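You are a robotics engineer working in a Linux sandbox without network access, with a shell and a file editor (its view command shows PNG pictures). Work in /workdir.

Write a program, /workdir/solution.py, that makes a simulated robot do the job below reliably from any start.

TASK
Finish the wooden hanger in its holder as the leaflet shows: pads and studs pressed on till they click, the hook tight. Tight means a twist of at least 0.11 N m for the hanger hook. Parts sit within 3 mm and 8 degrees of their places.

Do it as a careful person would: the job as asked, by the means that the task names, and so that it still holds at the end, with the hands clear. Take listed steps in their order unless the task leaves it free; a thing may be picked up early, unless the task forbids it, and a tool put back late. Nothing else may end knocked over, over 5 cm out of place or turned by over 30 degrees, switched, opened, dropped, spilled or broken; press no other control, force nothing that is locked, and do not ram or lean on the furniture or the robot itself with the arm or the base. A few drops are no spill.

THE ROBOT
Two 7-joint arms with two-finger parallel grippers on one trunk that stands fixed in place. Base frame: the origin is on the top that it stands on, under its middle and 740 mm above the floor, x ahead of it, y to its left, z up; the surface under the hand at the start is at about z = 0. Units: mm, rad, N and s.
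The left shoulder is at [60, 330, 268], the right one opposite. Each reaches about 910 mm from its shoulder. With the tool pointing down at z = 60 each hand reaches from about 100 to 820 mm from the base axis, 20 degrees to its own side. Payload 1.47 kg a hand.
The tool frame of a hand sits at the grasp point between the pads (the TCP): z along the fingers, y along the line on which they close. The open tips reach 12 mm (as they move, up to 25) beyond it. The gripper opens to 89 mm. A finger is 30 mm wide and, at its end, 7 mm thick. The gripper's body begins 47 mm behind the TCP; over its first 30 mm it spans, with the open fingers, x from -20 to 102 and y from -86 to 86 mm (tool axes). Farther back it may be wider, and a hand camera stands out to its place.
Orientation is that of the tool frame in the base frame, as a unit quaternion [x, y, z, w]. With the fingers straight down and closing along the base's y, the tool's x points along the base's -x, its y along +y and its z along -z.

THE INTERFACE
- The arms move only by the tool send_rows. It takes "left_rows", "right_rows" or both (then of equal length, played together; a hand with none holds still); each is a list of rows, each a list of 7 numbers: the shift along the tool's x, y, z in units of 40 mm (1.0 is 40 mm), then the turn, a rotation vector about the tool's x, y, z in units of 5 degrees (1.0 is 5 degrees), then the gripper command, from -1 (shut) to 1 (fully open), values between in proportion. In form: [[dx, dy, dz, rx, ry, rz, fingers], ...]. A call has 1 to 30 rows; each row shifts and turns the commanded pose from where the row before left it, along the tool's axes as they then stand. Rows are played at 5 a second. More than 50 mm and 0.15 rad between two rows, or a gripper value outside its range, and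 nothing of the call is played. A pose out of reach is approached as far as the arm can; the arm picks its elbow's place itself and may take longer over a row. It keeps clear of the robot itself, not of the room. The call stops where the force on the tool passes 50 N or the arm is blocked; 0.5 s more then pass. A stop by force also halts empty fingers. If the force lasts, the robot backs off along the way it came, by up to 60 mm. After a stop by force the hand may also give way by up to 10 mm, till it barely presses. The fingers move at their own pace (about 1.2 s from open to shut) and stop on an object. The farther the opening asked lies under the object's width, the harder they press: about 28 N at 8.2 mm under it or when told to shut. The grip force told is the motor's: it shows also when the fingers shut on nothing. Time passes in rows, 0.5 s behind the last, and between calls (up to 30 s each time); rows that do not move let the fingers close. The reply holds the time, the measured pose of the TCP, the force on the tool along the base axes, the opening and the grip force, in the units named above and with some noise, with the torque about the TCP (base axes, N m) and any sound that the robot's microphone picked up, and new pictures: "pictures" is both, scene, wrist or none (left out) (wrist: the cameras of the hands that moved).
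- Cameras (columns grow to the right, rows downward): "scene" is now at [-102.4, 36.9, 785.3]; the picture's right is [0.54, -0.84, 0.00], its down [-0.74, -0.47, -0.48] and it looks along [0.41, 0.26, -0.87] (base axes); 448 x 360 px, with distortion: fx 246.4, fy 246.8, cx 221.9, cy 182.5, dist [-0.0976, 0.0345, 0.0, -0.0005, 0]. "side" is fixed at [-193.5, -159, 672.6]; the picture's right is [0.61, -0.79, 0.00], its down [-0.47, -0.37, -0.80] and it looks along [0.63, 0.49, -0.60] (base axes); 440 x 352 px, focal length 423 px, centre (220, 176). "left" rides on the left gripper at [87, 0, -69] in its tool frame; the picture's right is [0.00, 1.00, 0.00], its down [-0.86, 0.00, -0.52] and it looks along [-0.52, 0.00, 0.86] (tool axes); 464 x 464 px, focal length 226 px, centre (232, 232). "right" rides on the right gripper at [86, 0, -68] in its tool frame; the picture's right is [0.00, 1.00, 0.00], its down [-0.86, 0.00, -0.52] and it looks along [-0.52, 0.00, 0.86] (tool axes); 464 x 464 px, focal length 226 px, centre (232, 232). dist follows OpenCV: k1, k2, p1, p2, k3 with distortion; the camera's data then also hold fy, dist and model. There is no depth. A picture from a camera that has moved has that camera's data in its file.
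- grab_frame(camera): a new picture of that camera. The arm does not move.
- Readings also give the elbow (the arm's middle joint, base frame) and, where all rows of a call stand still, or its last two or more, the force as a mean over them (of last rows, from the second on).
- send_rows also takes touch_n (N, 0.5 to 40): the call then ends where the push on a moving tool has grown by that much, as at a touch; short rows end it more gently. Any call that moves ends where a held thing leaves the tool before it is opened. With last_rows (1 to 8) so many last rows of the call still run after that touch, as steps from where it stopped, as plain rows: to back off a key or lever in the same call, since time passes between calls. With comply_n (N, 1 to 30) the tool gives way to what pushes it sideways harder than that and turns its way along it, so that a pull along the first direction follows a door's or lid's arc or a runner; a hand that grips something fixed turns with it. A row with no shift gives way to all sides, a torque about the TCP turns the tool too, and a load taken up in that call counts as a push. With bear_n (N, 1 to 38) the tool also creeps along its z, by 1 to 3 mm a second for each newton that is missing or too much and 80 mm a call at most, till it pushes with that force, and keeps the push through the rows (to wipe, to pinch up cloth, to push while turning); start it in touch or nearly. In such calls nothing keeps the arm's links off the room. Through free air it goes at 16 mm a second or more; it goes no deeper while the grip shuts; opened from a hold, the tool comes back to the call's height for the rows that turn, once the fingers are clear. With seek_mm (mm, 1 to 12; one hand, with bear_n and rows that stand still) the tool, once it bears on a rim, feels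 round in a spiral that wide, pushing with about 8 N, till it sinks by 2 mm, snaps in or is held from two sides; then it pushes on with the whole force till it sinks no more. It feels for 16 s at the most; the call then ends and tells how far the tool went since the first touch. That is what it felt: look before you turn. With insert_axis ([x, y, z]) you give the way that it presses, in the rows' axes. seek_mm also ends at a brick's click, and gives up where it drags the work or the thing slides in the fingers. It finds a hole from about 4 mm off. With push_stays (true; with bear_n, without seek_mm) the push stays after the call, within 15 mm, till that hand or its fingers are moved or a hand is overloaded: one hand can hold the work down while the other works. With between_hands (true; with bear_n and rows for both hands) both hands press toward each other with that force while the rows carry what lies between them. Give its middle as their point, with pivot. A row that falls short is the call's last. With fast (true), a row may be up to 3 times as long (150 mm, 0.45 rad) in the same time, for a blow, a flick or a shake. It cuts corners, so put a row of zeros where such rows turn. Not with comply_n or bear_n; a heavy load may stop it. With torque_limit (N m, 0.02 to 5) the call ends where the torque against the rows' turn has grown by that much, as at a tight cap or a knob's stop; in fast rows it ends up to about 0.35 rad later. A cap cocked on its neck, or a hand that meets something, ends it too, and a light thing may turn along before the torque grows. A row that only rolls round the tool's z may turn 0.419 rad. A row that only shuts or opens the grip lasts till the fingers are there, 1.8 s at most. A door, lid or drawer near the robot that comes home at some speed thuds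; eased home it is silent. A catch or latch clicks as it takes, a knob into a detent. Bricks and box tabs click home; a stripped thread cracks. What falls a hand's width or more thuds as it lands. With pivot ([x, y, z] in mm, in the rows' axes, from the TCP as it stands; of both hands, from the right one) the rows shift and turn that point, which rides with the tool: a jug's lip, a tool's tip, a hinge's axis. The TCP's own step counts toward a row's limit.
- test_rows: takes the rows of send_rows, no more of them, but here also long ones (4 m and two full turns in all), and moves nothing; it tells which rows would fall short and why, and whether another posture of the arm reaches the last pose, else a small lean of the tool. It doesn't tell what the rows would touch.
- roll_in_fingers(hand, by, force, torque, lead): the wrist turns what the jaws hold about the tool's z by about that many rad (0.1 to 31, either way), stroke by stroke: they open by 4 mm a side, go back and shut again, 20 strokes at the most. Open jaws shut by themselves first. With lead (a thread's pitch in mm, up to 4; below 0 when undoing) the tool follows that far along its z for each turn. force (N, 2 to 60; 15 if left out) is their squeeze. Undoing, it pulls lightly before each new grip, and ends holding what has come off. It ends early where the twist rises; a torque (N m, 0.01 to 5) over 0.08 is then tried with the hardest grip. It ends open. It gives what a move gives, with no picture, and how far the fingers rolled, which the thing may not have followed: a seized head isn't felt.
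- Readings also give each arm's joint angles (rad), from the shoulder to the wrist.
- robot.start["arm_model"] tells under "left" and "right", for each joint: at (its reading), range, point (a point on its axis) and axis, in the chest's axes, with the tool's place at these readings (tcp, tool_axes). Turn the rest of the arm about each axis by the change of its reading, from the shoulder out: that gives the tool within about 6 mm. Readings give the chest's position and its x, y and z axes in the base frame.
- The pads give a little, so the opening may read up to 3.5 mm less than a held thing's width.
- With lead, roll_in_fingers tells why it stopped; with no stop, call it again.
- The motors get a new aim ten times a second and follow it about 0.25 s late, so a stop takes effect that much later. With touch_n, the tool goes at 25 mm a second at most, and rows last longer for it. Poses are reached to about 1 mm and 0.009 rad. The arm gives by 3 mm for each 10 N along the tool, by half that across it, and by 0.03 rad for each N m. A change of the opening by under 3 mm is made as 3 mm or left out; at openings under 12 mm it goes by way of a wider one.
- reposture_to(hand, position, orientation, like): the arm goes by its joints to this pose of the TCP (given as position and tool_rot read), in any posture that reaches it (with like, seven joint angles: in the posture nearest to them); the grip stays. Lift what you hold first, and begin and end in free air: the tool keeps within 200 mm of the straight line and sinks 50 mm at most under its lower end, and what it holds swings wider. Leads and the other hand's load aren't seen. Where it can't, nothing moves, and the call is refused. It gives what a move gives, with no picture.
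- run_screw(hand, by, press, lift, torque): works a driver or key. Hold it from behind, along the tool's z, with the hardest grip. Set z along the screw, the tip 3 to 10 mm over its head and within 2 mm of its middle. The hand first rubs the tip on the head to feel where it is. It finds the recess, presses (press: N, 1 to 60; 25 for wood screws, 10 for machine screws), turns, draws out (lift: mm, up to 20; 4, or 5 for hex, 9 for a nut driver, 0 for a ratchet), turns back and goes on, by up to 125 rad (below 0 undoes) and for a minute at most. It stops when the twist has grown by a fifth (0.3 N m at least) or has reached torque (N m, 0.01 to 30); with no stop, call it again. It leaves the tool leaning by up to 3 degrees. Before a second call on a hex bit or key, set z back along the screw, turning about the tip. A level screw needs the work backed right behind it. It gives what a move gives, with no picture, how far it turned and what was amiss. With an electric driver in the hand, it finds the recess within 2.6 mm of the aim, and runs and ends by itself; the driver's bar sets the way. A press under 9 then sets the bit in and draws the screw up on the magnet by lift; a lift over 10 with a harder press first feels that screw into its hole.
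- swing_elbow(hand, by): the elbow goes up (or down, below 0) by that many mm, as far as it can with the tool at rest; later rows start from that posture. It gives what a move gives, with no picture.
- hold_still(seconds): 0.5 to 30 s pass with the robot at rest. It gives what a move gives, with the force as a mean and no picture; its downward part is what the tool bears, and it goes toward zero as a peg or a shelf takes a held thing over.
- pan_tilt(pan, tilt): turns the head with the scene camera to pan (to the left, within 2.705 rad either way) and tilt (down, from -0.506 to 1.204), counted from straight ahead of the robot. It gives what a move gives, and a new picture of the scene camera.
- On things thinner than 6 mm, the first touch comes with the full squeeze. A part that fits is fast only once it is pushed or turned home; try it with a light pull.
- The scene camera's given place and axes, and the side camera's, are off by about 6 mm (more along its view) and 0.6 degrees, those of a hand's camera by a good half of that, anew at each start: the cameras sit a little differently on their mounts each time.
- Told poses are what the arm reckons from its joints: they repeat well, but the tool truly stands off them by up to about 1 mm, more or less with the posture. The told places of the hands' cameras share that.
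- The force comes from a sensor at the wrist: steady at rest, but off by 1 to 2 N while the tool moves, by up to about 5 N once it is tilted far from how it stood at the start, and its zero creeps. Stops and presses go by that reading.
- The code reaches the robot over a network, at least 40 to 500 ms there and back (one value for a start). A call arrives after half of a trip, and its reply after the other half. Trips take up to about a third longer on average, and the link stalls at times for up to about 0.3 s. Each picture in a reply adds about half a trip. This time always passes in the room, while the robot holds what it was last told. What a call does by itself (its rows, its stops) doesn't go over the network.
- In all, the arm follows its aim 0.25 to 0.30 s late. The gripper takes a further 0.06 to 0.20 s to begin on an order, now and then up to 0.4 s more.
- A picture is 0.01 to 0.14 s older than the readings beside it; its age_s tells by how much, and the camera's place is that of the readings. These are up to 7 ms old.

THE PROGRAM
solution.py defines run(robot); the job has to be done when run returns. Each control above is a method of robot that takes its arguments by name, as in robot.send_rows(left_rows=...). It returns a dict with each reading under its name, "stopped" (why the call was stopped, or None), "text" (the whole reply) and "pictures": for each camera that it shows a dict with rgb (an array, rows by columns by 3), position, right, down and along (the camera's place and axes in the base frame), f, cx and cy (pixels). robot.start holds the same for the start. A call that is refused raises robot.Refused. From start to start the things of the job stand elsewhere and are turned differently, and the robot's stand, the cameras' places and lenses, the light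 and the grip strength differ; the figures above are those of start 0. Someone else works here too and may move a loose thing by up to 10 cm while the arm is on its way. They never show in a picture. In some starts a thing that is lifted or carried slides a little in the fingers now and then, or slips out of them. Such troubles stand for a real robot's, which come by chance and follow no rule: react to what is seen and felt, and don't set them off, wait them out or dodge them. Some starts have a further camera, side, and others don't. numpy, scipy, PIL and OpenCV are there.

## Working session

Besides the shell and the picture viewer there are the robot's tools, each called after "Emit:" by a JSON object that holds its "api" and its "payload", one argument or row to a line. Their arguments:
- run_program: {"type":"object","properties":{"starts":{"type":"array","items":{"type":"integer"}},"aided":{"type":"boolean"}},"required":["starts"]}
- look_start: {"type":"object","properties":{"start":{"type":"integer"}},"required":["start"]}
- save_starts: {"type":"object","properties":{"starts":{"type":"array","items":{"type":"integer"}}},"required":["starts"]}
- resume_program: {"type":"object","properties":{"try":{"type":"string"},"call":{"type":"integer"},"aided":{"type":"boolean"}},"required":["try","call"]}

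Start 0 reads:
time_s: 0.0
left_position: [427.2, 470.9, 383.7]
left_tool_rot: [0.0, 1.0, 0.0, -0.001]
left_wrist_force: [0.0, 0.0, 0.0]
left_ft_torque: [0.0, 0.0, 0.0]
left_opening: 88.8
left_grasp_force: 0.0
left_joint angles: [-1.082, -0.333, 0.574, 1.869, 0.18, 1.557, 2.606]
left_elbow: [60.0, 268.9, 559.0]
right_position: [390.0, 34.9, 332.6]
right_tool_rot: [0.001, 1.0, -0.001, -0.001]
right_wrist_force: [0.0, 0.0, 0.0]
right_ft_torque: [0.0, 0.0, 0.0]
right_opening: 88.8
right_grasp_force: 0.1
right_joint angles: [0.721, 0.047, 0.117, 1.686, -0.003, 1.412, -2.302]
right_elbow: [105.2, -282.1, 558.1]
chest position: [0.0, 0.1, 268.0]
chest axes: [[1.0, 0.0, 0.0], [0.0, 1.0, 0.0], [0.0, 0.0, 1.0]]
head pan, tilt: [0.571, 1.065]
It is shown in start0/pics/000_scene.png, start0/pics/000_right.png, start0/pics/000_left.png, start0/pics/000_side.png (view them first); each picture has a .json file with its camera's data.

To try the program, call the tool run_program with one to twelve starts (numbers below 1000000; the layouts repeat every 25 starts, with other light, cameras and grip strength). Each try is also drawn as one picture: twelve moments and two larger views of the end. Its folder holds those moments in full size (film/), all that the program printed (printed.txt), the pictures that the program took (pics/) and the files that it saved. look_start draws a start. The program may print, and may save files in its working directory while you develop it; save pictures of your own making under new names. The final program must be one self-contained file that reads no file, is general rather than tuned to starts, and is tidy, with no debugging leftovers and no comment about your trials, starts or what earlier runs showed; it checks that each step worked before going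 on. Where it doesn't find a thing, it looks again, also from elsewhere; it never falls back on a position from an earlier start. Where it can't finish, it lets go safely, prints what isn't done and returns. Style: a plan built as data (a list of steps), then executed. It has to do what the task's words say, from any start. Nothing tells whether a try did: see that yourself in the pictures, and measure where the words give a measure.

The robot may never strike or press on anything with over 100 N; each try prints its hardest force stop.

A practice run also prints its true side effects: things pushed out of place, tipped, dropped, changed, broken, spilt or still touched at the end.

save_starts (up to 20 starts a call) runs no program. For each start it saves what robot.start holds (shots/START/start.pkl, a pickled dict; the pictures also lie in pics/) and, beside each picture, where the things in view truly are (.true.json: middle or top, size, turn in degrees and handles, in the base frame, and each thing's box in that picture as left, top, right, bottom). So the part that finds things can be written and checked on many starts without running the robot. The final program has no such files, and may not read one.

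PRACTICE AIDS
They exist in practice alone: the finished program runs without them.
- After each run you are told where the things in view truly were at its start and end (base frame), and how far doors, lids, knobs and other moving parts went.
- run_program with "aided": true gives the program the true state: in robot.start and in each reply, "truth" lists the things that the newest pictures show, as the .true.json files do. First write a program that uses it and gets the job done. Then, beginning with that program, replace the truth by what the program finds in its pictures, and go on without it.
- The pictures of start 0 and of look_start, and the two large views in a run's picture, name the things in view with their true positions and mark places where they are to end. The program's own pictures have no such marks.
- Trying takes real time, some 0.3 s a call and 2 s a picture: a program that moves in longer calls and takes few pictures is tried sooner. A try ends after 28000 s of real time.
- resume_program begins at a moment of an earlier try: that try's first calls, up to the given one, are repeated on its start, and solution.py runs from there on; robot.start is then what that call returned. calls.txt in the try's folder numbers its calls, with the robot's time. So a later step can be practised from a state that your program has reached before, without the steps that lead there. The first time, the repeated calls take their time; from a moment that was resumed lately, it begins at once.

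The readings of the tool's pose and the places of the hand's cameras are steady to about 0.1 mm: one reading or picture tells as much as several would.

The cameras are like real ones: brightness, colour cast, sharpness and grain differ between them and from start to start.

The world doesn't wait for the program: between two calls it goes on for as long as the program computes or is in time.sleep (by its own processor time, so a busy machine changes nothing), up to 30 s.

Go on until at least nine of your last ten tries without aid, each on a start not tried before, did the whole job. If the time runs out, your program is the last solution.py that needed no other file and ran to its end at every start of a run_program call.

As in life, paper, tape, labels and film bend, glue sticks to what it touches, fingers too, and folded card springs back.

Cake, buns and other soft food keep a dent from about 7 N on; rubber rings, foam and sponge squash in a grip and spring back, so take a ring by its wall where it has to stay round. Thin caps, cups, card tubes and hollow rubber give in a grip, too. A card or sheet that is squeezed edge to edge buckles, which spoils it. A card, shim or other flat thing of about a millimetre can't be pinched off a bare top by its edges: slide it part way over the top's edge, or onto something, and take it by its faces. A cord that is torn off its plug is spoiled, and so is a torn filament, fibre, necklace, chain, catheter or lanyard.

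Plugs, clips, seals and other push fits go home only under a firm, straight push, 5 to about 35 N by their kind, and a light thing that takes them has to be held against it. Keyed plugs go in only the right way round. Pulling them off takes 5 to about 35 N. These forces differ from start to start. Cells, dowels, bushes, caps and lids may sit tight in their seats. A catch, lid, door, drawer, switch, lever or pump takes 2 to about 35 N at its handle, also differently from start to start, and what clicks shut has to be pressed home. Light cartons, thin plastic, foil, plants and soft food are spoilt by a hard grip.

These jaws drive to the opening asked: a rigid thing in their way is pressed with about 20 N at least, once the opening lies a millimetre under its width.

```bash
cd /workdir; ls -laR . | head -60; cat start0/pics/*.json; nproc; free -g; python3 -V; python3 -c "import cv2, scipy, numpy; print(cv2.__version__, scipy.__version__, numpy.__version__)"
```

```text
.:
total 16
drwxr-xr-x  4 agent agent 4096 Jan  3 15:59 .
drwxr-xr-x 22 root  root  4096 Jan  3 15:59 ..
drwxr-xr-x  2 agent agent 4096 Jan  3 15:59 pics
drwxr-xr-x  3 agent agent 4096 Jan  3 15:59 start0

./pics:
total 8
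drwxr-xr-x 2 agent agent 4096 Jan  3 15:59 .
drwxr-xr-x 4 agent agent 4096 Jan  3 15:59 ..

./start0:
total 12
drwxr-xr-x 3 agent agent 4096 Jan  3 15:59 .
drwxr-xr-x 4 agent agent 4096 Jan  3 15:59 ..
drwxr-xr-x 2 agent agent 4096 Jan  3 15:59 pics

./start0/pics:
total 1120
drwxr-xr-x 2 agent agent   4096 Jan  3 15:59 .
drwxr-xr-x 3 agent agent   4096 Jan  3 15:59 ..
-rw-r--r-- 1 agent agent    192 Jan  1  1970 000_left.json
-rw-r--r-- 1 agent agent 292611 Jan  1  1970 000_left.png
-rw-r--r-- 1 agent agent    189 Jan  1  1970 000_right.json
-rw-r--r-- 1 agent agent 309737 Jan  1  1970 000_right.png
-rw-r--r-- 1 agent agent    269 Jan  1  1970 000_scene.json
-rw-r--r-- 1 agent agent 242033 Jan  1  1970 000_scene.png
-rw-r--r-- 1 agent agent    196 Jan  1  1970 000_side.json
-rw-r--r-- 1 agent agent 267161 Jan  1  1970 000_side.png
{"position": [341.4, 471.0, 453.9], "right": [-0.0017, 1.0, 0.0015], "down": [0.8566, 0.0007, 0.5159], "along": [0.5159, 0.0021, -0.8566], "f": 225.5, "cx": 232.0, "cy": 232.0, "age_s": 0.043}{"position": [303.6, 35.3, 399.7], "right": [-0.0, 1.0, 0.0011], "down": [0.8575, -0.0006, 0.5145], "along": [0.5145, 0.0009, -0.8575], "f": 225.5, "cx": 232.0, "cy": 232.0, "age_s": 0.032}{"position": [-102.4, 36.9, 785.3], "right": [0.5403, -0.8415, 0.0], "down": [-0.7359, -0.4726, -0.4849], "along": [0.408, 0.262, -0.8746], "f": 246.4, "cx": 221.9, "cy": 182.5, "fy": 246.8, "dist": [-0.0976, 0.0345, 0.0, -0.0005, 0], "model": "radial", "age_s": 0.038}{"position": [-193.5, -159.0, 672.6], "right": [0.6126, -0.7904, 0.0], "down": [-0.4732, -0.3668, -0.801], "along": [0.6331, 0.4907, -0.5987], "f": 422.6, "cx": 220.0, "cy": 176.0, "age_s": 0.077}2
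               total        used        free      shared  buff/cache   available
Mem:               3           0           3           0           0           3
Swap:              0           0           0
Python 3.13.15
4.12.0 1.16.1 2.3.5
```

View /workdir/start0/pics/000_scene.png

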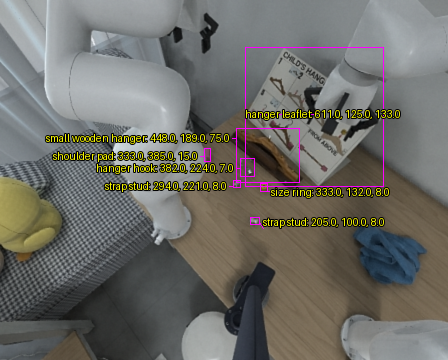

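View /workdir/start0/pics/000_right.png

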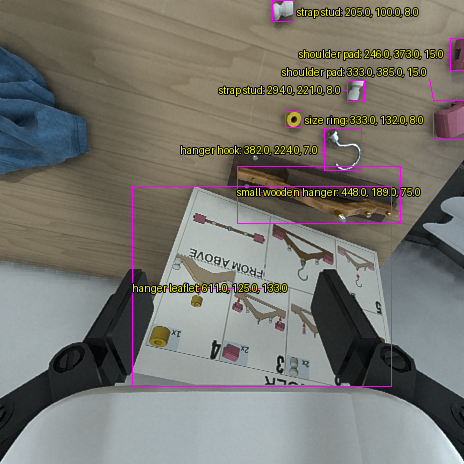

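View /workdir/start0/pics/000_left.png

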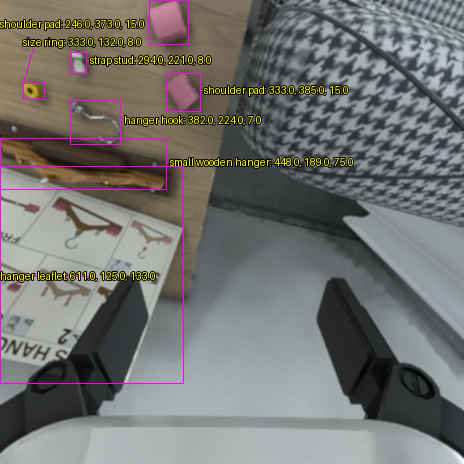

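View /workdir/start0/pics/000_side.png

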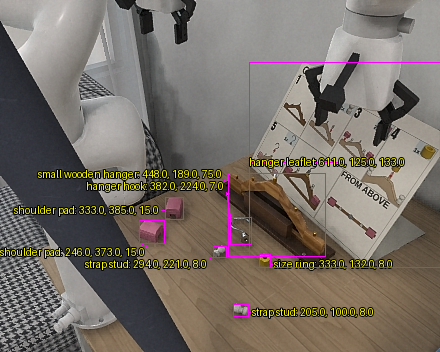

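Emit:
{"api": "save_starts", "payload": {
  "starts": [0,1,2,3,4,5,6,7,8,9,10,11]
}}

```text
shots/0: start.pkl, pics/000_scene.true.json, pics/000_right.true.json, pics/000_left.true.json, pics/000_side.true.json
shots/1: start.pkl, pics/000_scene.true.json, pics/000_right.true.json, pics/000_left.true.json, pics/000_side.true.json
shots/2: start.pkl, pics/000_scene.true.json, pics/000_right.true.json, pics/000_left.true.json, pics/000_side.true.json
shots/3: start.pkl, pics/000_scene.true.json, pics/000_right.true.json, pics/000_left.true.json, pics/000_side.true.json
shots/4: start.pkl, pics/000_scene.true.json, pics/000_right.true.json, pics/000_left.true.json, pics/000_side.true.json
shots/5: start.pkl, pics/000_scene.true.json, pics/000_right.true.json, pics/000_left.true.json, pics/000_side.true.json
shots/6: start.pkl, pics/000_scene.true.json, pics/000_right.true.json, pics/000_left.true.json, pics/000_side.true.json
shots/7: start.pkl, pics/000_scene.true.json, pics/000_right.true.json, pics/000_left.true.json, pics/000_side.true.json
shots/8: start.pkl, pics/000_scene.true.json, pics/000_right.true.json, pics/000_left.true.json, pics/000_side.true.json
shots/9: start.pkl, pics/000_scene.true.json, pics/000_right.true.json, pics/000_left.true.json, pics/000_side.true.json
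shots/10: start.pkl, pics/000_scene.true.json, pics/000_right.true.json, pics/000_left.true.json, pics/000_side.true.json
shots/11: start.pkl, pics/000_scene.true.json, pics/000_right.true.json, pics/000_left.true.json, pics/000_side.true.json
```

Emit:
{"api": "look_start", "payload": {
  "start": 1
}}

```text
time_s: 0.0
left_position: [368.9, 538.9, 329.3]
left_tool_rot: [0.0, 1.0, 0.0, 0.0]
left_wrist_force: [0.0, 0.0, 0.0]
left_ft_torque: [0.0, 0.0, 0.0]
left_opening: 88.8
left_grasp_force: 0.1
left_joint angles: [-0.838, -0.368, 0.201, 2.108, 0.073, 1.396, 2.477]
left_elbow: [29.0, 280.2, 560.0]
right_position: [462.4, 20.5, 327.4]
right_tool_rot: [0.0, 1.0, 0.0, 0.0]
right_wrist_force: [0.0, 0.0, 0.0]
right_ft_torque: [0.0, 0.0, 0.0]
right_opening: 88.8
right_grasp_force: 0.1
right_joint angles: [0.572, 0.195, 0.164, 1.518, -0.031, 1.429, -2.402]
right_elbow: [146.0, -264.1, 544.9]
chest position: [0.1, -0.1, 268.1]
chest axes: [[1.0, 0.0, 0.0], [0.0, 1.0, 0.0], [0.0, 0.0, 1.0]]
head pan, tilt: [0.888, 0.993]
pictures: runs/002_start1/pics/000_scene.png, runs/002_start1/pics/000_right.png, runs/002_start1/pics/000_left.png, runs/002_start1/pics/000_side.png
```

```bash
cd /workdir; ls shots/0 shots/0/pics; for f in shots/0/pics/*.true.json; do echo $f; cat $f; echo; done; python3 -c "
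import pickle
d=pickle.load(open('shots/0/start.pkl','rb'))
for k,v in d.items():
    if k=='pictures':
        for c,p in v.items(): print(c,{a:(b if a!='rgb' else b.shape) for a,b in p.items()})
    else: print(k,':',v)
"
```

```text
shots/0:
pics
start.pkl

shots/0/pics:
000_left.json
000_left.png
000_left.true.json
000_right.json
000_right.png
000_right.true.json
000_scene.json
000_scene.png
000_scene.true.json
000_side.json
000_side.png
000_side.true.json
shots/0/pics/000_left.true.json
{"time_s": 0.0, "things": [{"name": "size ring", "centre": [333.0, 132.0, 8.0], "size": [22.0, 22.0, 16.0], "yaw": -180.0, "tilt": 0, "foot_top_z": [0.0, 16.0], "box": [23, 83, 44, 99]}, {"name": "shoulder pad", "centre": [246.0, 373.0, 15.0], "size": [42.0, 36.0, 30.0], "yaw": -76.0, "tilt": 0, "foot_top_z": [0.0, 30.0], "box": [149, 0, 188, 44]}, {"name": "strap stud", "centre": [205.0, 100.0, 8.0], "size": [16.0, 16.0, 25.0], "yaw": 107.0, "tilt": 89, "foot_top_z": [0.0, 16.0]}, {"name": "shoulder pad", "centre": [333.0, 385.0, 15.0], "size": [42.0, 36.0, 30.0], "yaw": -147.0, "tilt": 0, "foot_top_z": [0.0, 30.0], "box": [166, 73, 200, 111]}, {"name": "strap stud", "centre": [294.0, 221.0, 8.0], "size": [16.0, 16.0, 25.0], "yaw": -5.0, "tilt": 89, "foot_top_z": [0.0, 16.0], "box": [71, 52, 86, 73]}, {"name": "hanger hook", "centre": [382.0, 224.0, 7.0], "size": [48.0, 22.0, 82.0], "yaw": 137.0, "tilt": 97, "foot_top_z": [-10.0, 24.0], "box": [70, 100, 120, 144]}, {"name": "small wooden hanger", "centre": [448.0, 189.0, 75.0], "size": [300.0, 12.0, 126.0], "yaw": -104.0, "tilt": 0, "foot_top_z": [12.0, 138.0], "box": [0, 138, 166, 189]}, {"name": "hanger leaflet", "centre": [611.0, 125.0, 133.0], "size": [420.0, 193.0, 265.0], "yaw": -111.0, "tilt": 0, "foot_top_z": [0.0, 265.0],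 "box": [0, 166, 183, 383]}]}
shots/0/pics/000_right.true.json
{"time_s": 0.0, "things": [{"name": "size ring", "centre": [333.0, 132.0, 8.0], "size": [22.0, 22.0, 16.0], "yaw": -180.0, "tilt": 0, "foot_top_z": [0.0, 16.0], "box": [285, 111, 301, 127]}, {"name": "shoulder pad", "centre": [246.0, 373.0, 15.0], "size": [42.0, 36.0, 30.0], "yaw": -76.0, "tilt": 0, "foot_top_z": [0.0, 30.0], "box": [450, 38, 464, 70]}, {"name": "strap stud", "centre": [205.0, 100.0, 8.0], "size": [16.0, 16.0, 25.0], "yaw": 107.0, "tilt": 89, "foot_top_z": [0.0, 16.0], "box": [272, 0, 293, 21]}, {"name": "shoulder pad", "centre": [333.0, 385.0, 15.0], "size": [42.0, 36.0, 30.0], "yaw": -147.0, "tilt": 0, "foot_top_z": [0.0, 30.0], "box": [433, 100, 464, 139]}, {"name": "strap stud", "centre": [294.0, 221.0, 8.0], "size": [16.0, 16.0, 25.0], "yaw": -5.0, "tilt": 89, "foot_top_z": [0.0, 16.0], "box": [347, 80, 364, 101]}, {"name": "hanger hook", "centre": [382.0, 224.0, 7.0], "size": [48.0, 22.0, 82.0], "yaw": 137.0, "tilt": 97, "foot_top_z": [-10.0, 24.0], "box": [324, 128, 361, 170]}, {"name": "small wooden hanger", "centre": [448.0, 189.0, 75.0], "size": [300.0, 12.0, 126.0], "yaw": -104.0, "tilt": 0, "foot_top_z": [12.0, 138.0], "box": [237, 166, 400, 223]}, {"name": "hanger leaflet", "centre": [611.0, 125.0, 133.0], "size": [420.0, 193.0, 265.0], "yaw": -111.0, "tilt": 0, "foot_top_z": [0.0, 265.0], "box": [132, 186, 391, 386]}]}
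shots/0/pics/000_scene.true.json
{"time_s": 0.0, "things": [{"name": "size ring", "centre": [333.0, 132.0, 8.0], "size": [22.0, 22.0, 16.0], "yaw": -180.0, "tilt": 0, "foot_top_z": [0.0, 16.0], "box": [260, 183, 267, 191]}, {"name": "shoulder pad", "centre": [246.0, 373.0, 15.0], "size": [42.0, 36.0, 30.0], "yaw": -76.0, "tilt": 0, "foot_top_z": [0.0, 30.0]}, {"name": "strap stud", "centre": [205.0, 100.0, 8.0], "size": [16.0, 16.0, 25.0], "yaw": 107.0, "tilt": 89, "foot_top_z": [0.0, 16.0], "box": [250, 217, 259, 224]}, {"name": "shoulder pad", "centre": [333.0, 385.0, 15.0], "size": [42.0, 36.0, 30.0], "yaw": -147.0, "tilt": 0, "foot_top_z": [0.0, 30.0], "box": [204, 148, 210, 161]}, {"name": "strap stud", "centre": [294.0, 221.0, 8.0], "size": [16.0, 16.0, 25.0], "yaw": -5.0, "tilt": 89, "foot_top_z": [0.0, 16.0], "box": [233, 180, 240, 187]}, {"name": "hanger hook", "centre": [382.0, 224.0, 7.0], "size": [48.0, 22.0, 82.0], "yaw": 137.0, "tilt": 97, "foot_top_z": [-10.0, 24.0], "box": [240, 158, 254, 176]}, {"name": "small wooden hanger", "centre": [448.0, 189.0, 75.0], "size": [300.0, 12.0, 126.0], "yaw": -104.0, "tilt": 0, "foot_top_z": [12.0, 138.0], "box": [236, 128, 299, 182]}, {"name": "hanger leaflet", "centre": [611.0, 125.0, 133.0], "size": [420.0, 193.0, 265.0], "yaw": -111.0, "tilt": 0, "foot_top_z": [0.0, 265.0], "box": [245, 47, 383, 186]}]}
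shots/0/pics/000_side.true.json
{"time_s": 0.0, "things": [{"name": "size ring", "centre": [333.0, 132.0, 8.0], "size": [22.0, 22.0, 16.0], "yaw": -180.0, "tilt": 0, "foot_top_z": [0.0, 16.0], "box": [259, 254, 270, 267]}, {"name": "shoulder pad", "centre": [246.0, 373.0, 15.0], "size": [42.0, 36.0, 30.0], "yaw": -76.0, "tilt": 0, "foot_top_z": [0.0, 30.0], "box": [139, 220, 164, 243]}, {"name": "strap stud", "centre": [205.0, 100.0, 8.0], "size": [16.0, 16.0, 25.0], "yaw": 107.0, "tilt": 89, "foot_top_z": [0.0, 16.0], "box": [233, 304, 248, 316]}, {"name": "shoulder pad", "centre": [333.0, 385.0, 15.0], "size": [42.0, 36.0, 30.0], "yaw": -147.0, "tilt": 0, "foot_top_z": [0.0, 30.0], "box": [165, 197, 183, 219]}, {"name": "strap stud", "centre": [294.0, 221.0, 8.0], "size": [16.0, 16.0, 25.0], "yaw": -5.0, "tilt": 89, "foot_top_z": [0.0, 16.0], "box": [213, 246, 226, 257]}, {"name": "hanger hook", "centre": [382.0, 224.0, 7.0], "size": [48.0, 22.0, 82.0], "yaw": 137.0, "tilt": 97, "foot_top_z": [-10.0, 24.0], "box": [230, 217, 251, 244]}, {"name": "small wooden hanger", "centre": [448.0, 189.0, 75.0], "size": [300.0, 12.0, 126.0], "yaw": -104.0, "tilt": 0, "foot_top_z": [12.0, 138.0], "box": [228, 173, 325, 256]}, {"name": "hanger leaflet", "centre": [611.0, 125.0, 133.0], "size": [420.0, 193.0, 265.0], "yaw": -111.0, "tilt": 0, "foot_top_z": [0.0, 265.0], "box": [249, 62, 440, 267]}]}
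stopped : None
text : time_s: 0.0
left_position: [427.2, 470.9, 383.7]
left_tool_rot: [0.0, 1.0, 0.0, -0.001]
left_wrist_force: [0.0, 0.0, 0.0]
left_ft_torque: [0.0, 0.0, 0.0]
left_opening: 88.8
left_grasp_force: 0.0
left_joint angles: [-1.082, -0.333, 0.574, 1.869, 0.18, 1.557, 2.606]
left_elbow: [60.0, 268.9, 559.0]
right_position: [390.0, 34.9, 332.6]
right_tool_rot: [0.001, 1.0, -0.001, -0.001]
right_wrist_force: [0.0, 0.0, 0.0]
right_ft_torque: [0.0, 0.0, 0.0]
right_opening: 88.8
right_grasp_force: 0.1
right_joint angles: [0.721, 0.047, 0.117, 1.686, -0.003, 1.412, -2.302]
right_elbow: [105.2, -282.1, 558.1]
chest position: [0.0, 0.1, 268.0]
chest axes: [[1.0, 0.0, 0.0], [0.0, 1.0, 0.0], [0.0, 0.0, 1.0]]
head pan, tilt: [0.571, 1.065]
time_s : 0.0
left_position : [427.2, 470.9, 383.7]
left_tool_rot : [0.0, 1.0, 0.0, -0.001]
left_wrist_force : [0.0, 0.0, 0.0]
left_ft_torque : [0.0, 0.0, 0.0]
left_opening : 88.8
left_grasp_force : 0.0
left_joint angles : [-1.082, -0.333, 0.574, 1.869, 0.18, 1.557, 2.606]
left_elbow : [60.0, 268.9, 559.0]
right_position : [390.0, 34.9, 332.6]
right_tool_rot : [0.001, 1.0, -0.001, -0.001]
right_wrist_force : [0.0, 0.0, 0.0]
right_ft_torque : [0.0, 0.0, 0.0]
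right_opening : 88.8
right_grasp_force : 0.1
right_joint angles : [0.721, 0.047, 0.117, 1.686, -0.003, 1.412, -2.302]
right_elbow : [105.2, -282.1, 558.1]
chest position : [0.0, 0.1, 268.0]
chest axes : [[1.0, 0.0, 0.0], [0.0, 1.0, 0.0], [0.0, 0.0, 1.0]]
head pan, tilt : [0.571, 1.065]
scene {'position': array([-102.4,   36.9,  785.3]), 'right': array([ 0.5403, -0.8415,  0.    ]), 'down': array([-0.7359, -0.4726, -0.4849]), 'along': array([ 0.408 ,  0.262 , -0.8746]), 'f': 246.4, 'cx': 221.9, 'cy': 182.5, 'fy': 246.8, 'dist': array([-0.0976,  0.0345,  0.    , -0.0005,  0.    ]), 'model': 'radial', 'age_s': 0.038, 'rgb': (360, 448, 3)}
right {'position': array([303.6,  35.3, 399.7]), 'right': array([-0.    ,  1.    ,  0.0011]), 'down': array([ 8.575e-01, -6.000e-04,  5.145e-01]), 'along': array([ 0.5145,  0.0009, -0.8575]), 'f': 225.5, 'cx': 232.0, 'cy': 232.0, 'age_s': 0.032, 'rgb': (464, 464, 3)}
left {'position': array([341.4, 471. , 453.9]), 'right': array([-0.0017,  1.    ,  0.0015]), 'down': array([8.566e-01, 7.000e-04, 5.159e-01]), 'along': array([ 0.5159,  0.0021, -0.8566]), 'f': 225.5, 'cx': 232.0, 'cy': 232.0, 'age_s': 0.043, 'rgb': (464, 464, 3)}
side {'position': array([-193.5, -159. ,  672.6]), 'right': array([ 0.6126, -0.7904,  0.    ]), 'down': array([-0.4732, -0.3668, -0.801 ]), 'along': array([ 0.6331,  0.4907, -0.5987]), 'f': 422.6, 'cx': 220.0, 'cy': 176.0, 'age_s': 0.077, 'rgb': (352, 440, 3)}
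arm_model : {'left': {'at': [-1.0821, -0.33423, 0.57439, 1.86942, 0.17925, 1.55718, 2.60613], 'range': [[-3.05433, 3.05433], [-2.02458, 2.05949], [-3.05433, 3.05433], [-0.05236, 3.15905], [-3.05433, 3.05433], [-1.65806, 3.10669], [-3.05433, 3.05433]], 'point': [[60.0, 330.0, 0.0], [60.0, 330.0, 0.0], [14.9, 245.1, 276.8], [59.6, 268.5, 291.3], [362.1, 432.1, 362.5], [362.1, 432.1, 362.5], [427.3, 470.9, 265.4]], 'axis': [[0.0, 0.0, -1.0], [-0.8829, 0.4695, 0.0], [0.154, 0.2896, -0.9447], [-0.5003, 0.8473, 0.1782], [-0.8597, -0.5107, 0.0148], [-0.5107, 0.8598, -0.0001], [0.0009, 0.0006, 1.0]], 'slides': [False, False, False, False, False, False, False], 'tcp': [427.2, 470.8, 115.6], 'tool_axes': [[-1.0, -0.0005, 0.0009], [-0.0005, 1.0, -0.0006], [-0.0009, -0.0006, -1.0]]}, 'right': {'at': [0.72169, 0.04677, 0.11676, 1.68564, -0.00436, 1.4118, -2.30157], 'range': [[-3.05433, 3.05433], [-2.02458, 2.05949], [-3.05433, 3.05433], [-0.05236, 3.15905], [-3.05433, 3.05433], [-1.65806, 3.10669], [-3.05433, 3.05433]], 'point': [[60.0, -330.0, 0.0], [60.0, -330.0, 0.0], [70.3, -320.9, 292.7], [105.4, -281.9, 290.3], [339.8, -21.4, 311.8], [339.8, -21.4, 311.8], [390.4, 35.0, 214.6]], 'axis': [[0.0, 0.0, 1.0], [-0.6606, 0.7507, 0.0], [0.0351, 0.0309, 0.9989], [-0.7435, 0.6688, 0.0054], [0.6594, 0.7344, -0.1606], [-0.7439, 0.6683, 0.0012], [-0.0024, -0.001, -1.0]], 'slides': [False, False, False, False, False, False, False], 'tcp': [390.0, 34.9, 64.8], 'tool_axes': [[-1.0, 0.001, 0.0024], [0.001, 1.0, -0.001], [-0.0024, -0.001, -1.0]]}}
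```

```bash
cd /workdir; mkdir -p v; python3 -c "
from PIL import Image
for s in [0,1]:
  for c in ['side','right']:
    im=Image.open(f'shots/{s}/pics/000_{c}.png'); im.resize((im.width*3,im.height*3),Image.LANCZOS).save(f'v/s{s}_{c}.png')
"
```

```text
(no output)
```

View /workdir/v/s0_side.png

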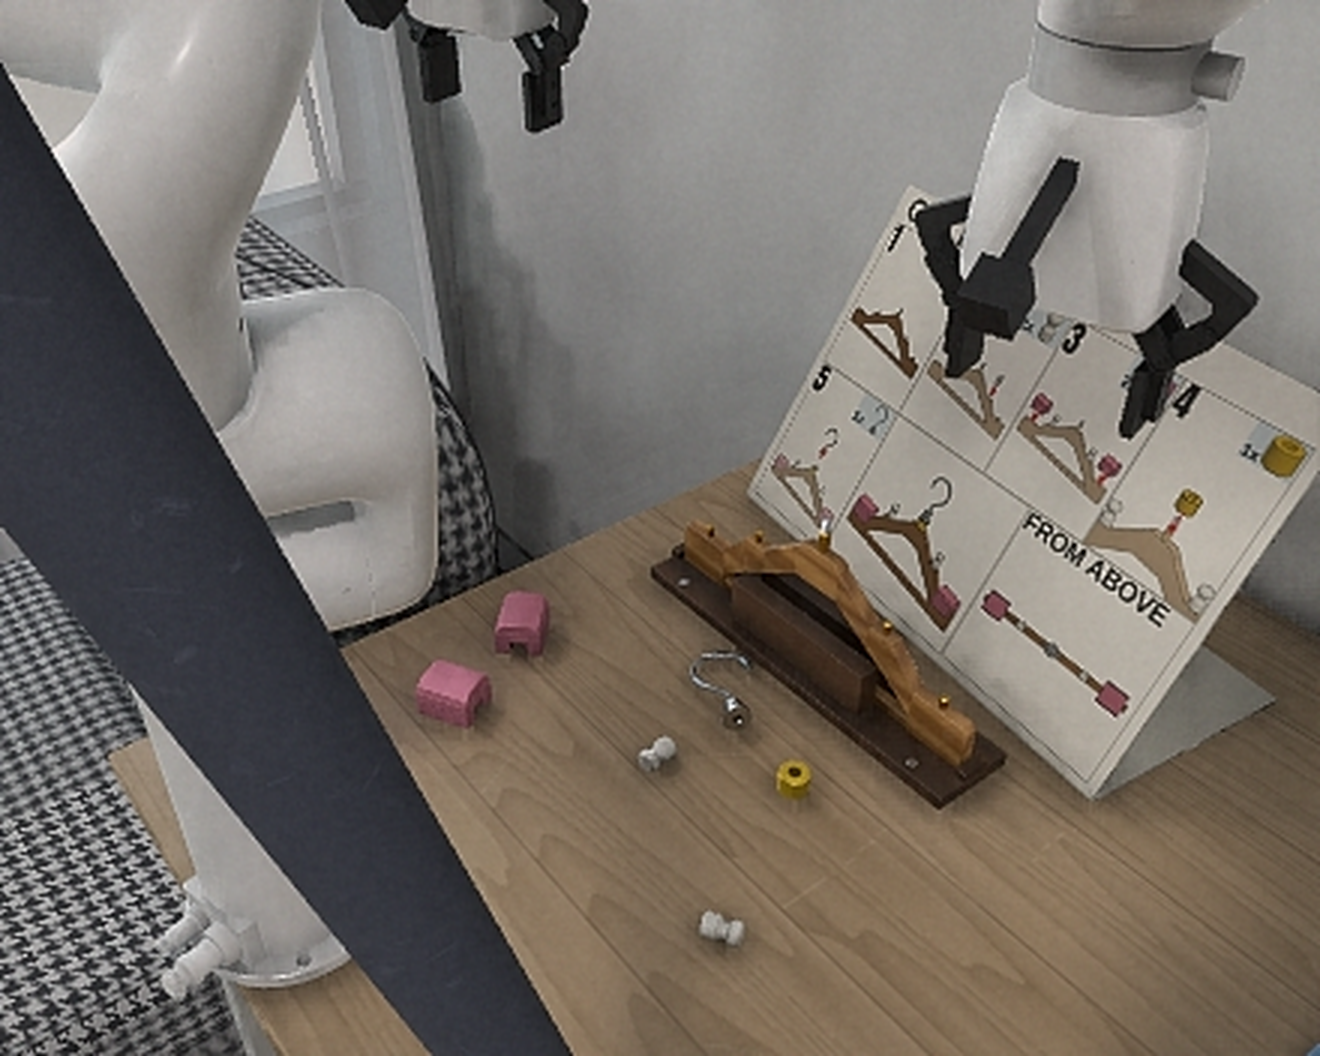

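View /workdir/v/s0_right.png

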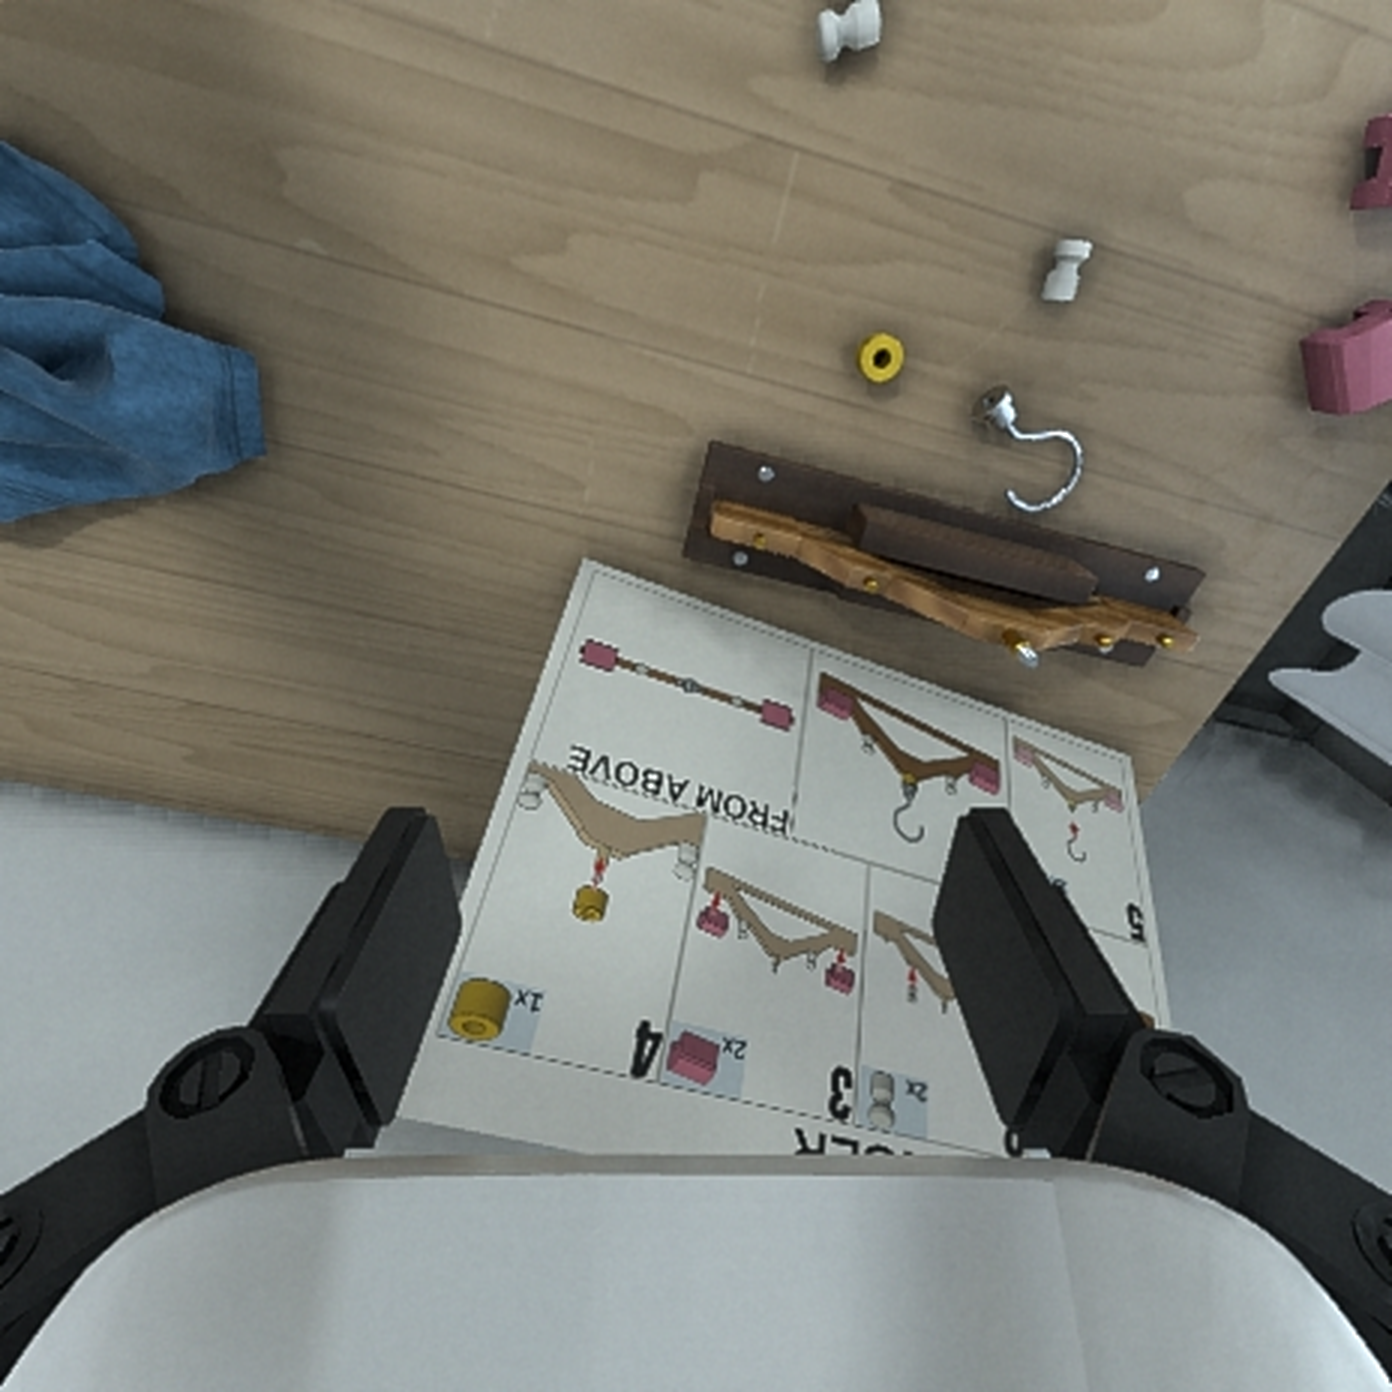

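Emit:
{"api": "save_starts", "payload": {
  "starts": [12,13,14,15,16,17,18,19,20,21,22,23,24]
}}

```text
shots/12: start.pkl, pics/000_scene.true.json, pics/000_right.true.json, pics/000_left.true.json, pics/000_side.true.json
shots/13: start.pkl, pics/000_scene.true.json, pics/000_right.true.json, pics/000_left.true.json, pics/000_side.true.json
shots/14: start.pkl, pics/000_scene.true.json, pics/000_right.true.json, pics/000_left.true.json, pics/000_side.true.json
shots/15: start.pkl, pics/000_scene.true.json, pics/000_right.true.json, pics/000_left.true.json, pics/000_side.true.json
shots/16: start.pkl, pics/000_scene.true.json, pics/000_right.true.json, pics/000_left.true.json, pics/000_side.true.json
shots/17: start.pkl, pics/000_scene.true.json, pics/000_right.true.json, pics/000_left.true.json, pics/000_side.true.json
shots/18: start.pkl, pics/000_scene.true.json, pics/000_right.true.json, pics/000_left.true.json, pics/000_side.true.json
shots/19: start.pkl, pics/000_scene.true.json, pics/000_right.true.json, pics/000_left.true.json, pics/000_side.true.json
shots/20: start.pkl, pics/000_scene.true.json, pics/000_right.true.json, pics/000_left.true.json, pics/000_side.true.json
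shots/21: start.pkl, pics/000_scene.true.json, pics/000_right.true.json, pics/000_left.true.json, pics/000_side.true.json
shots/22: start.pkl, pics/000_scene.true.json, pics/000_right.true.json, pics/000_left.true.json, pics/000_side.true.json
shots/23: start.pkl, pics/000_scene.true.json, pics/000_right.true.json, pics/000_left.true.json, pics/000_side.true.json
shots/24: start.pkl, pics/000_scene.true.json, pics/000_right.true.json, pics/000_left.true.json, pics/000_side.true.json
```

```bash
cd /workdir; cat > show_truth.py <<'E'
import json,pickle,glob,sys
for s in range(25):
    try: d=pickle.load(open(f'shots/{s}/start.pkl','rb'))
    except: continue
    T={}
    for f in glob.glob(f'shots/{s}/pics/*.true.json'):
        for t in json.load(open(f))['things']:
            T[(t['name'],tuple(t['centre']))]=t
    print('start',s,'L',d['left_position'],'R',d['right_position'],list(d['pictures']),d['head pan, tilt'] if 'head pan, tilt' in d else '', d['chest position'])
    for k in sorted(T):
        t=T[k]; print('   ',t['name'],t['centre'],t['size'],t['yaw'],t['tilt'])
E
python3 show_truth.py
```

```text
start 0 L [427.2, 470.9, 383.7] R [390.0, 34.9, 332.6] ['scene', 'right', 'left', 'side'] [0.571, 1.065] [0.0, 0.1, 268.0]
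    hanger hook [382.0, 224.0, 7.0] [48.0, 22.0, 82.0] 137.0 97
    hanger leaflet [611.0, 125.0, 133.0] [420.0, 193.0, 265.0] -111.0 0
    shoulder pad [246.0, 373.0, 15.0] [42.0, 36.0, 30.0] -76.0 0
    shoulder pad [333.0, 385.0, 15.0] [42.0, 36.0, 30.0] -147.0 0
    size ring [333.0, 132.0, 8.0] [22.0, 22.0, 16.0] -180.0 0
    small wooden hanger [448.0, 189.0, 75.0] [300.0, 12.0, 126.0] -104.0 0
    strap stud [205.0, 100.0, 8.0] [16.0, 16.0, 25.0] 107.0 89
    strap stud [294.0, 221.0, 8.0] [16.0, 16.0, 25.0] -5.0 89
start 1 L [368.9, 538.9, 329.3] R [462.4, 20.5, 327.4] ['scene', 'right', 'left', 'side'] [0.888, 0.993] [0.1, -0.1, 268.1]
    hanger hook [363.0, 299.0, 7.0] [48.0, 22.0, 82.0] 167.0 97
    hanger leaflet [603.0, 223.0, 133.0] [420.0, 193.0, 265.0] -96.0 0
    shoulder pad [193.0, 342.0, 15.0] [42.0, 36.0, 30.0] -162.0 0
    shoulder pad [208.0, 153.0, 15.0] [42.0, 36.0, 30.0] 105.0 0
    size ring [311.0, 345.0, 8.0] [22.0, 22.0, 16.0] 152.0 0Traceback (most recent call last):
  File "/workdir/show_truth.py", line 11, in <module>
    t=T[k]; print('   ',t['name'],t['centre'],t['size'],t['yaw'],t['tilt'])
                                              ~^^^^^^^^
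KeyError: 'size'
```

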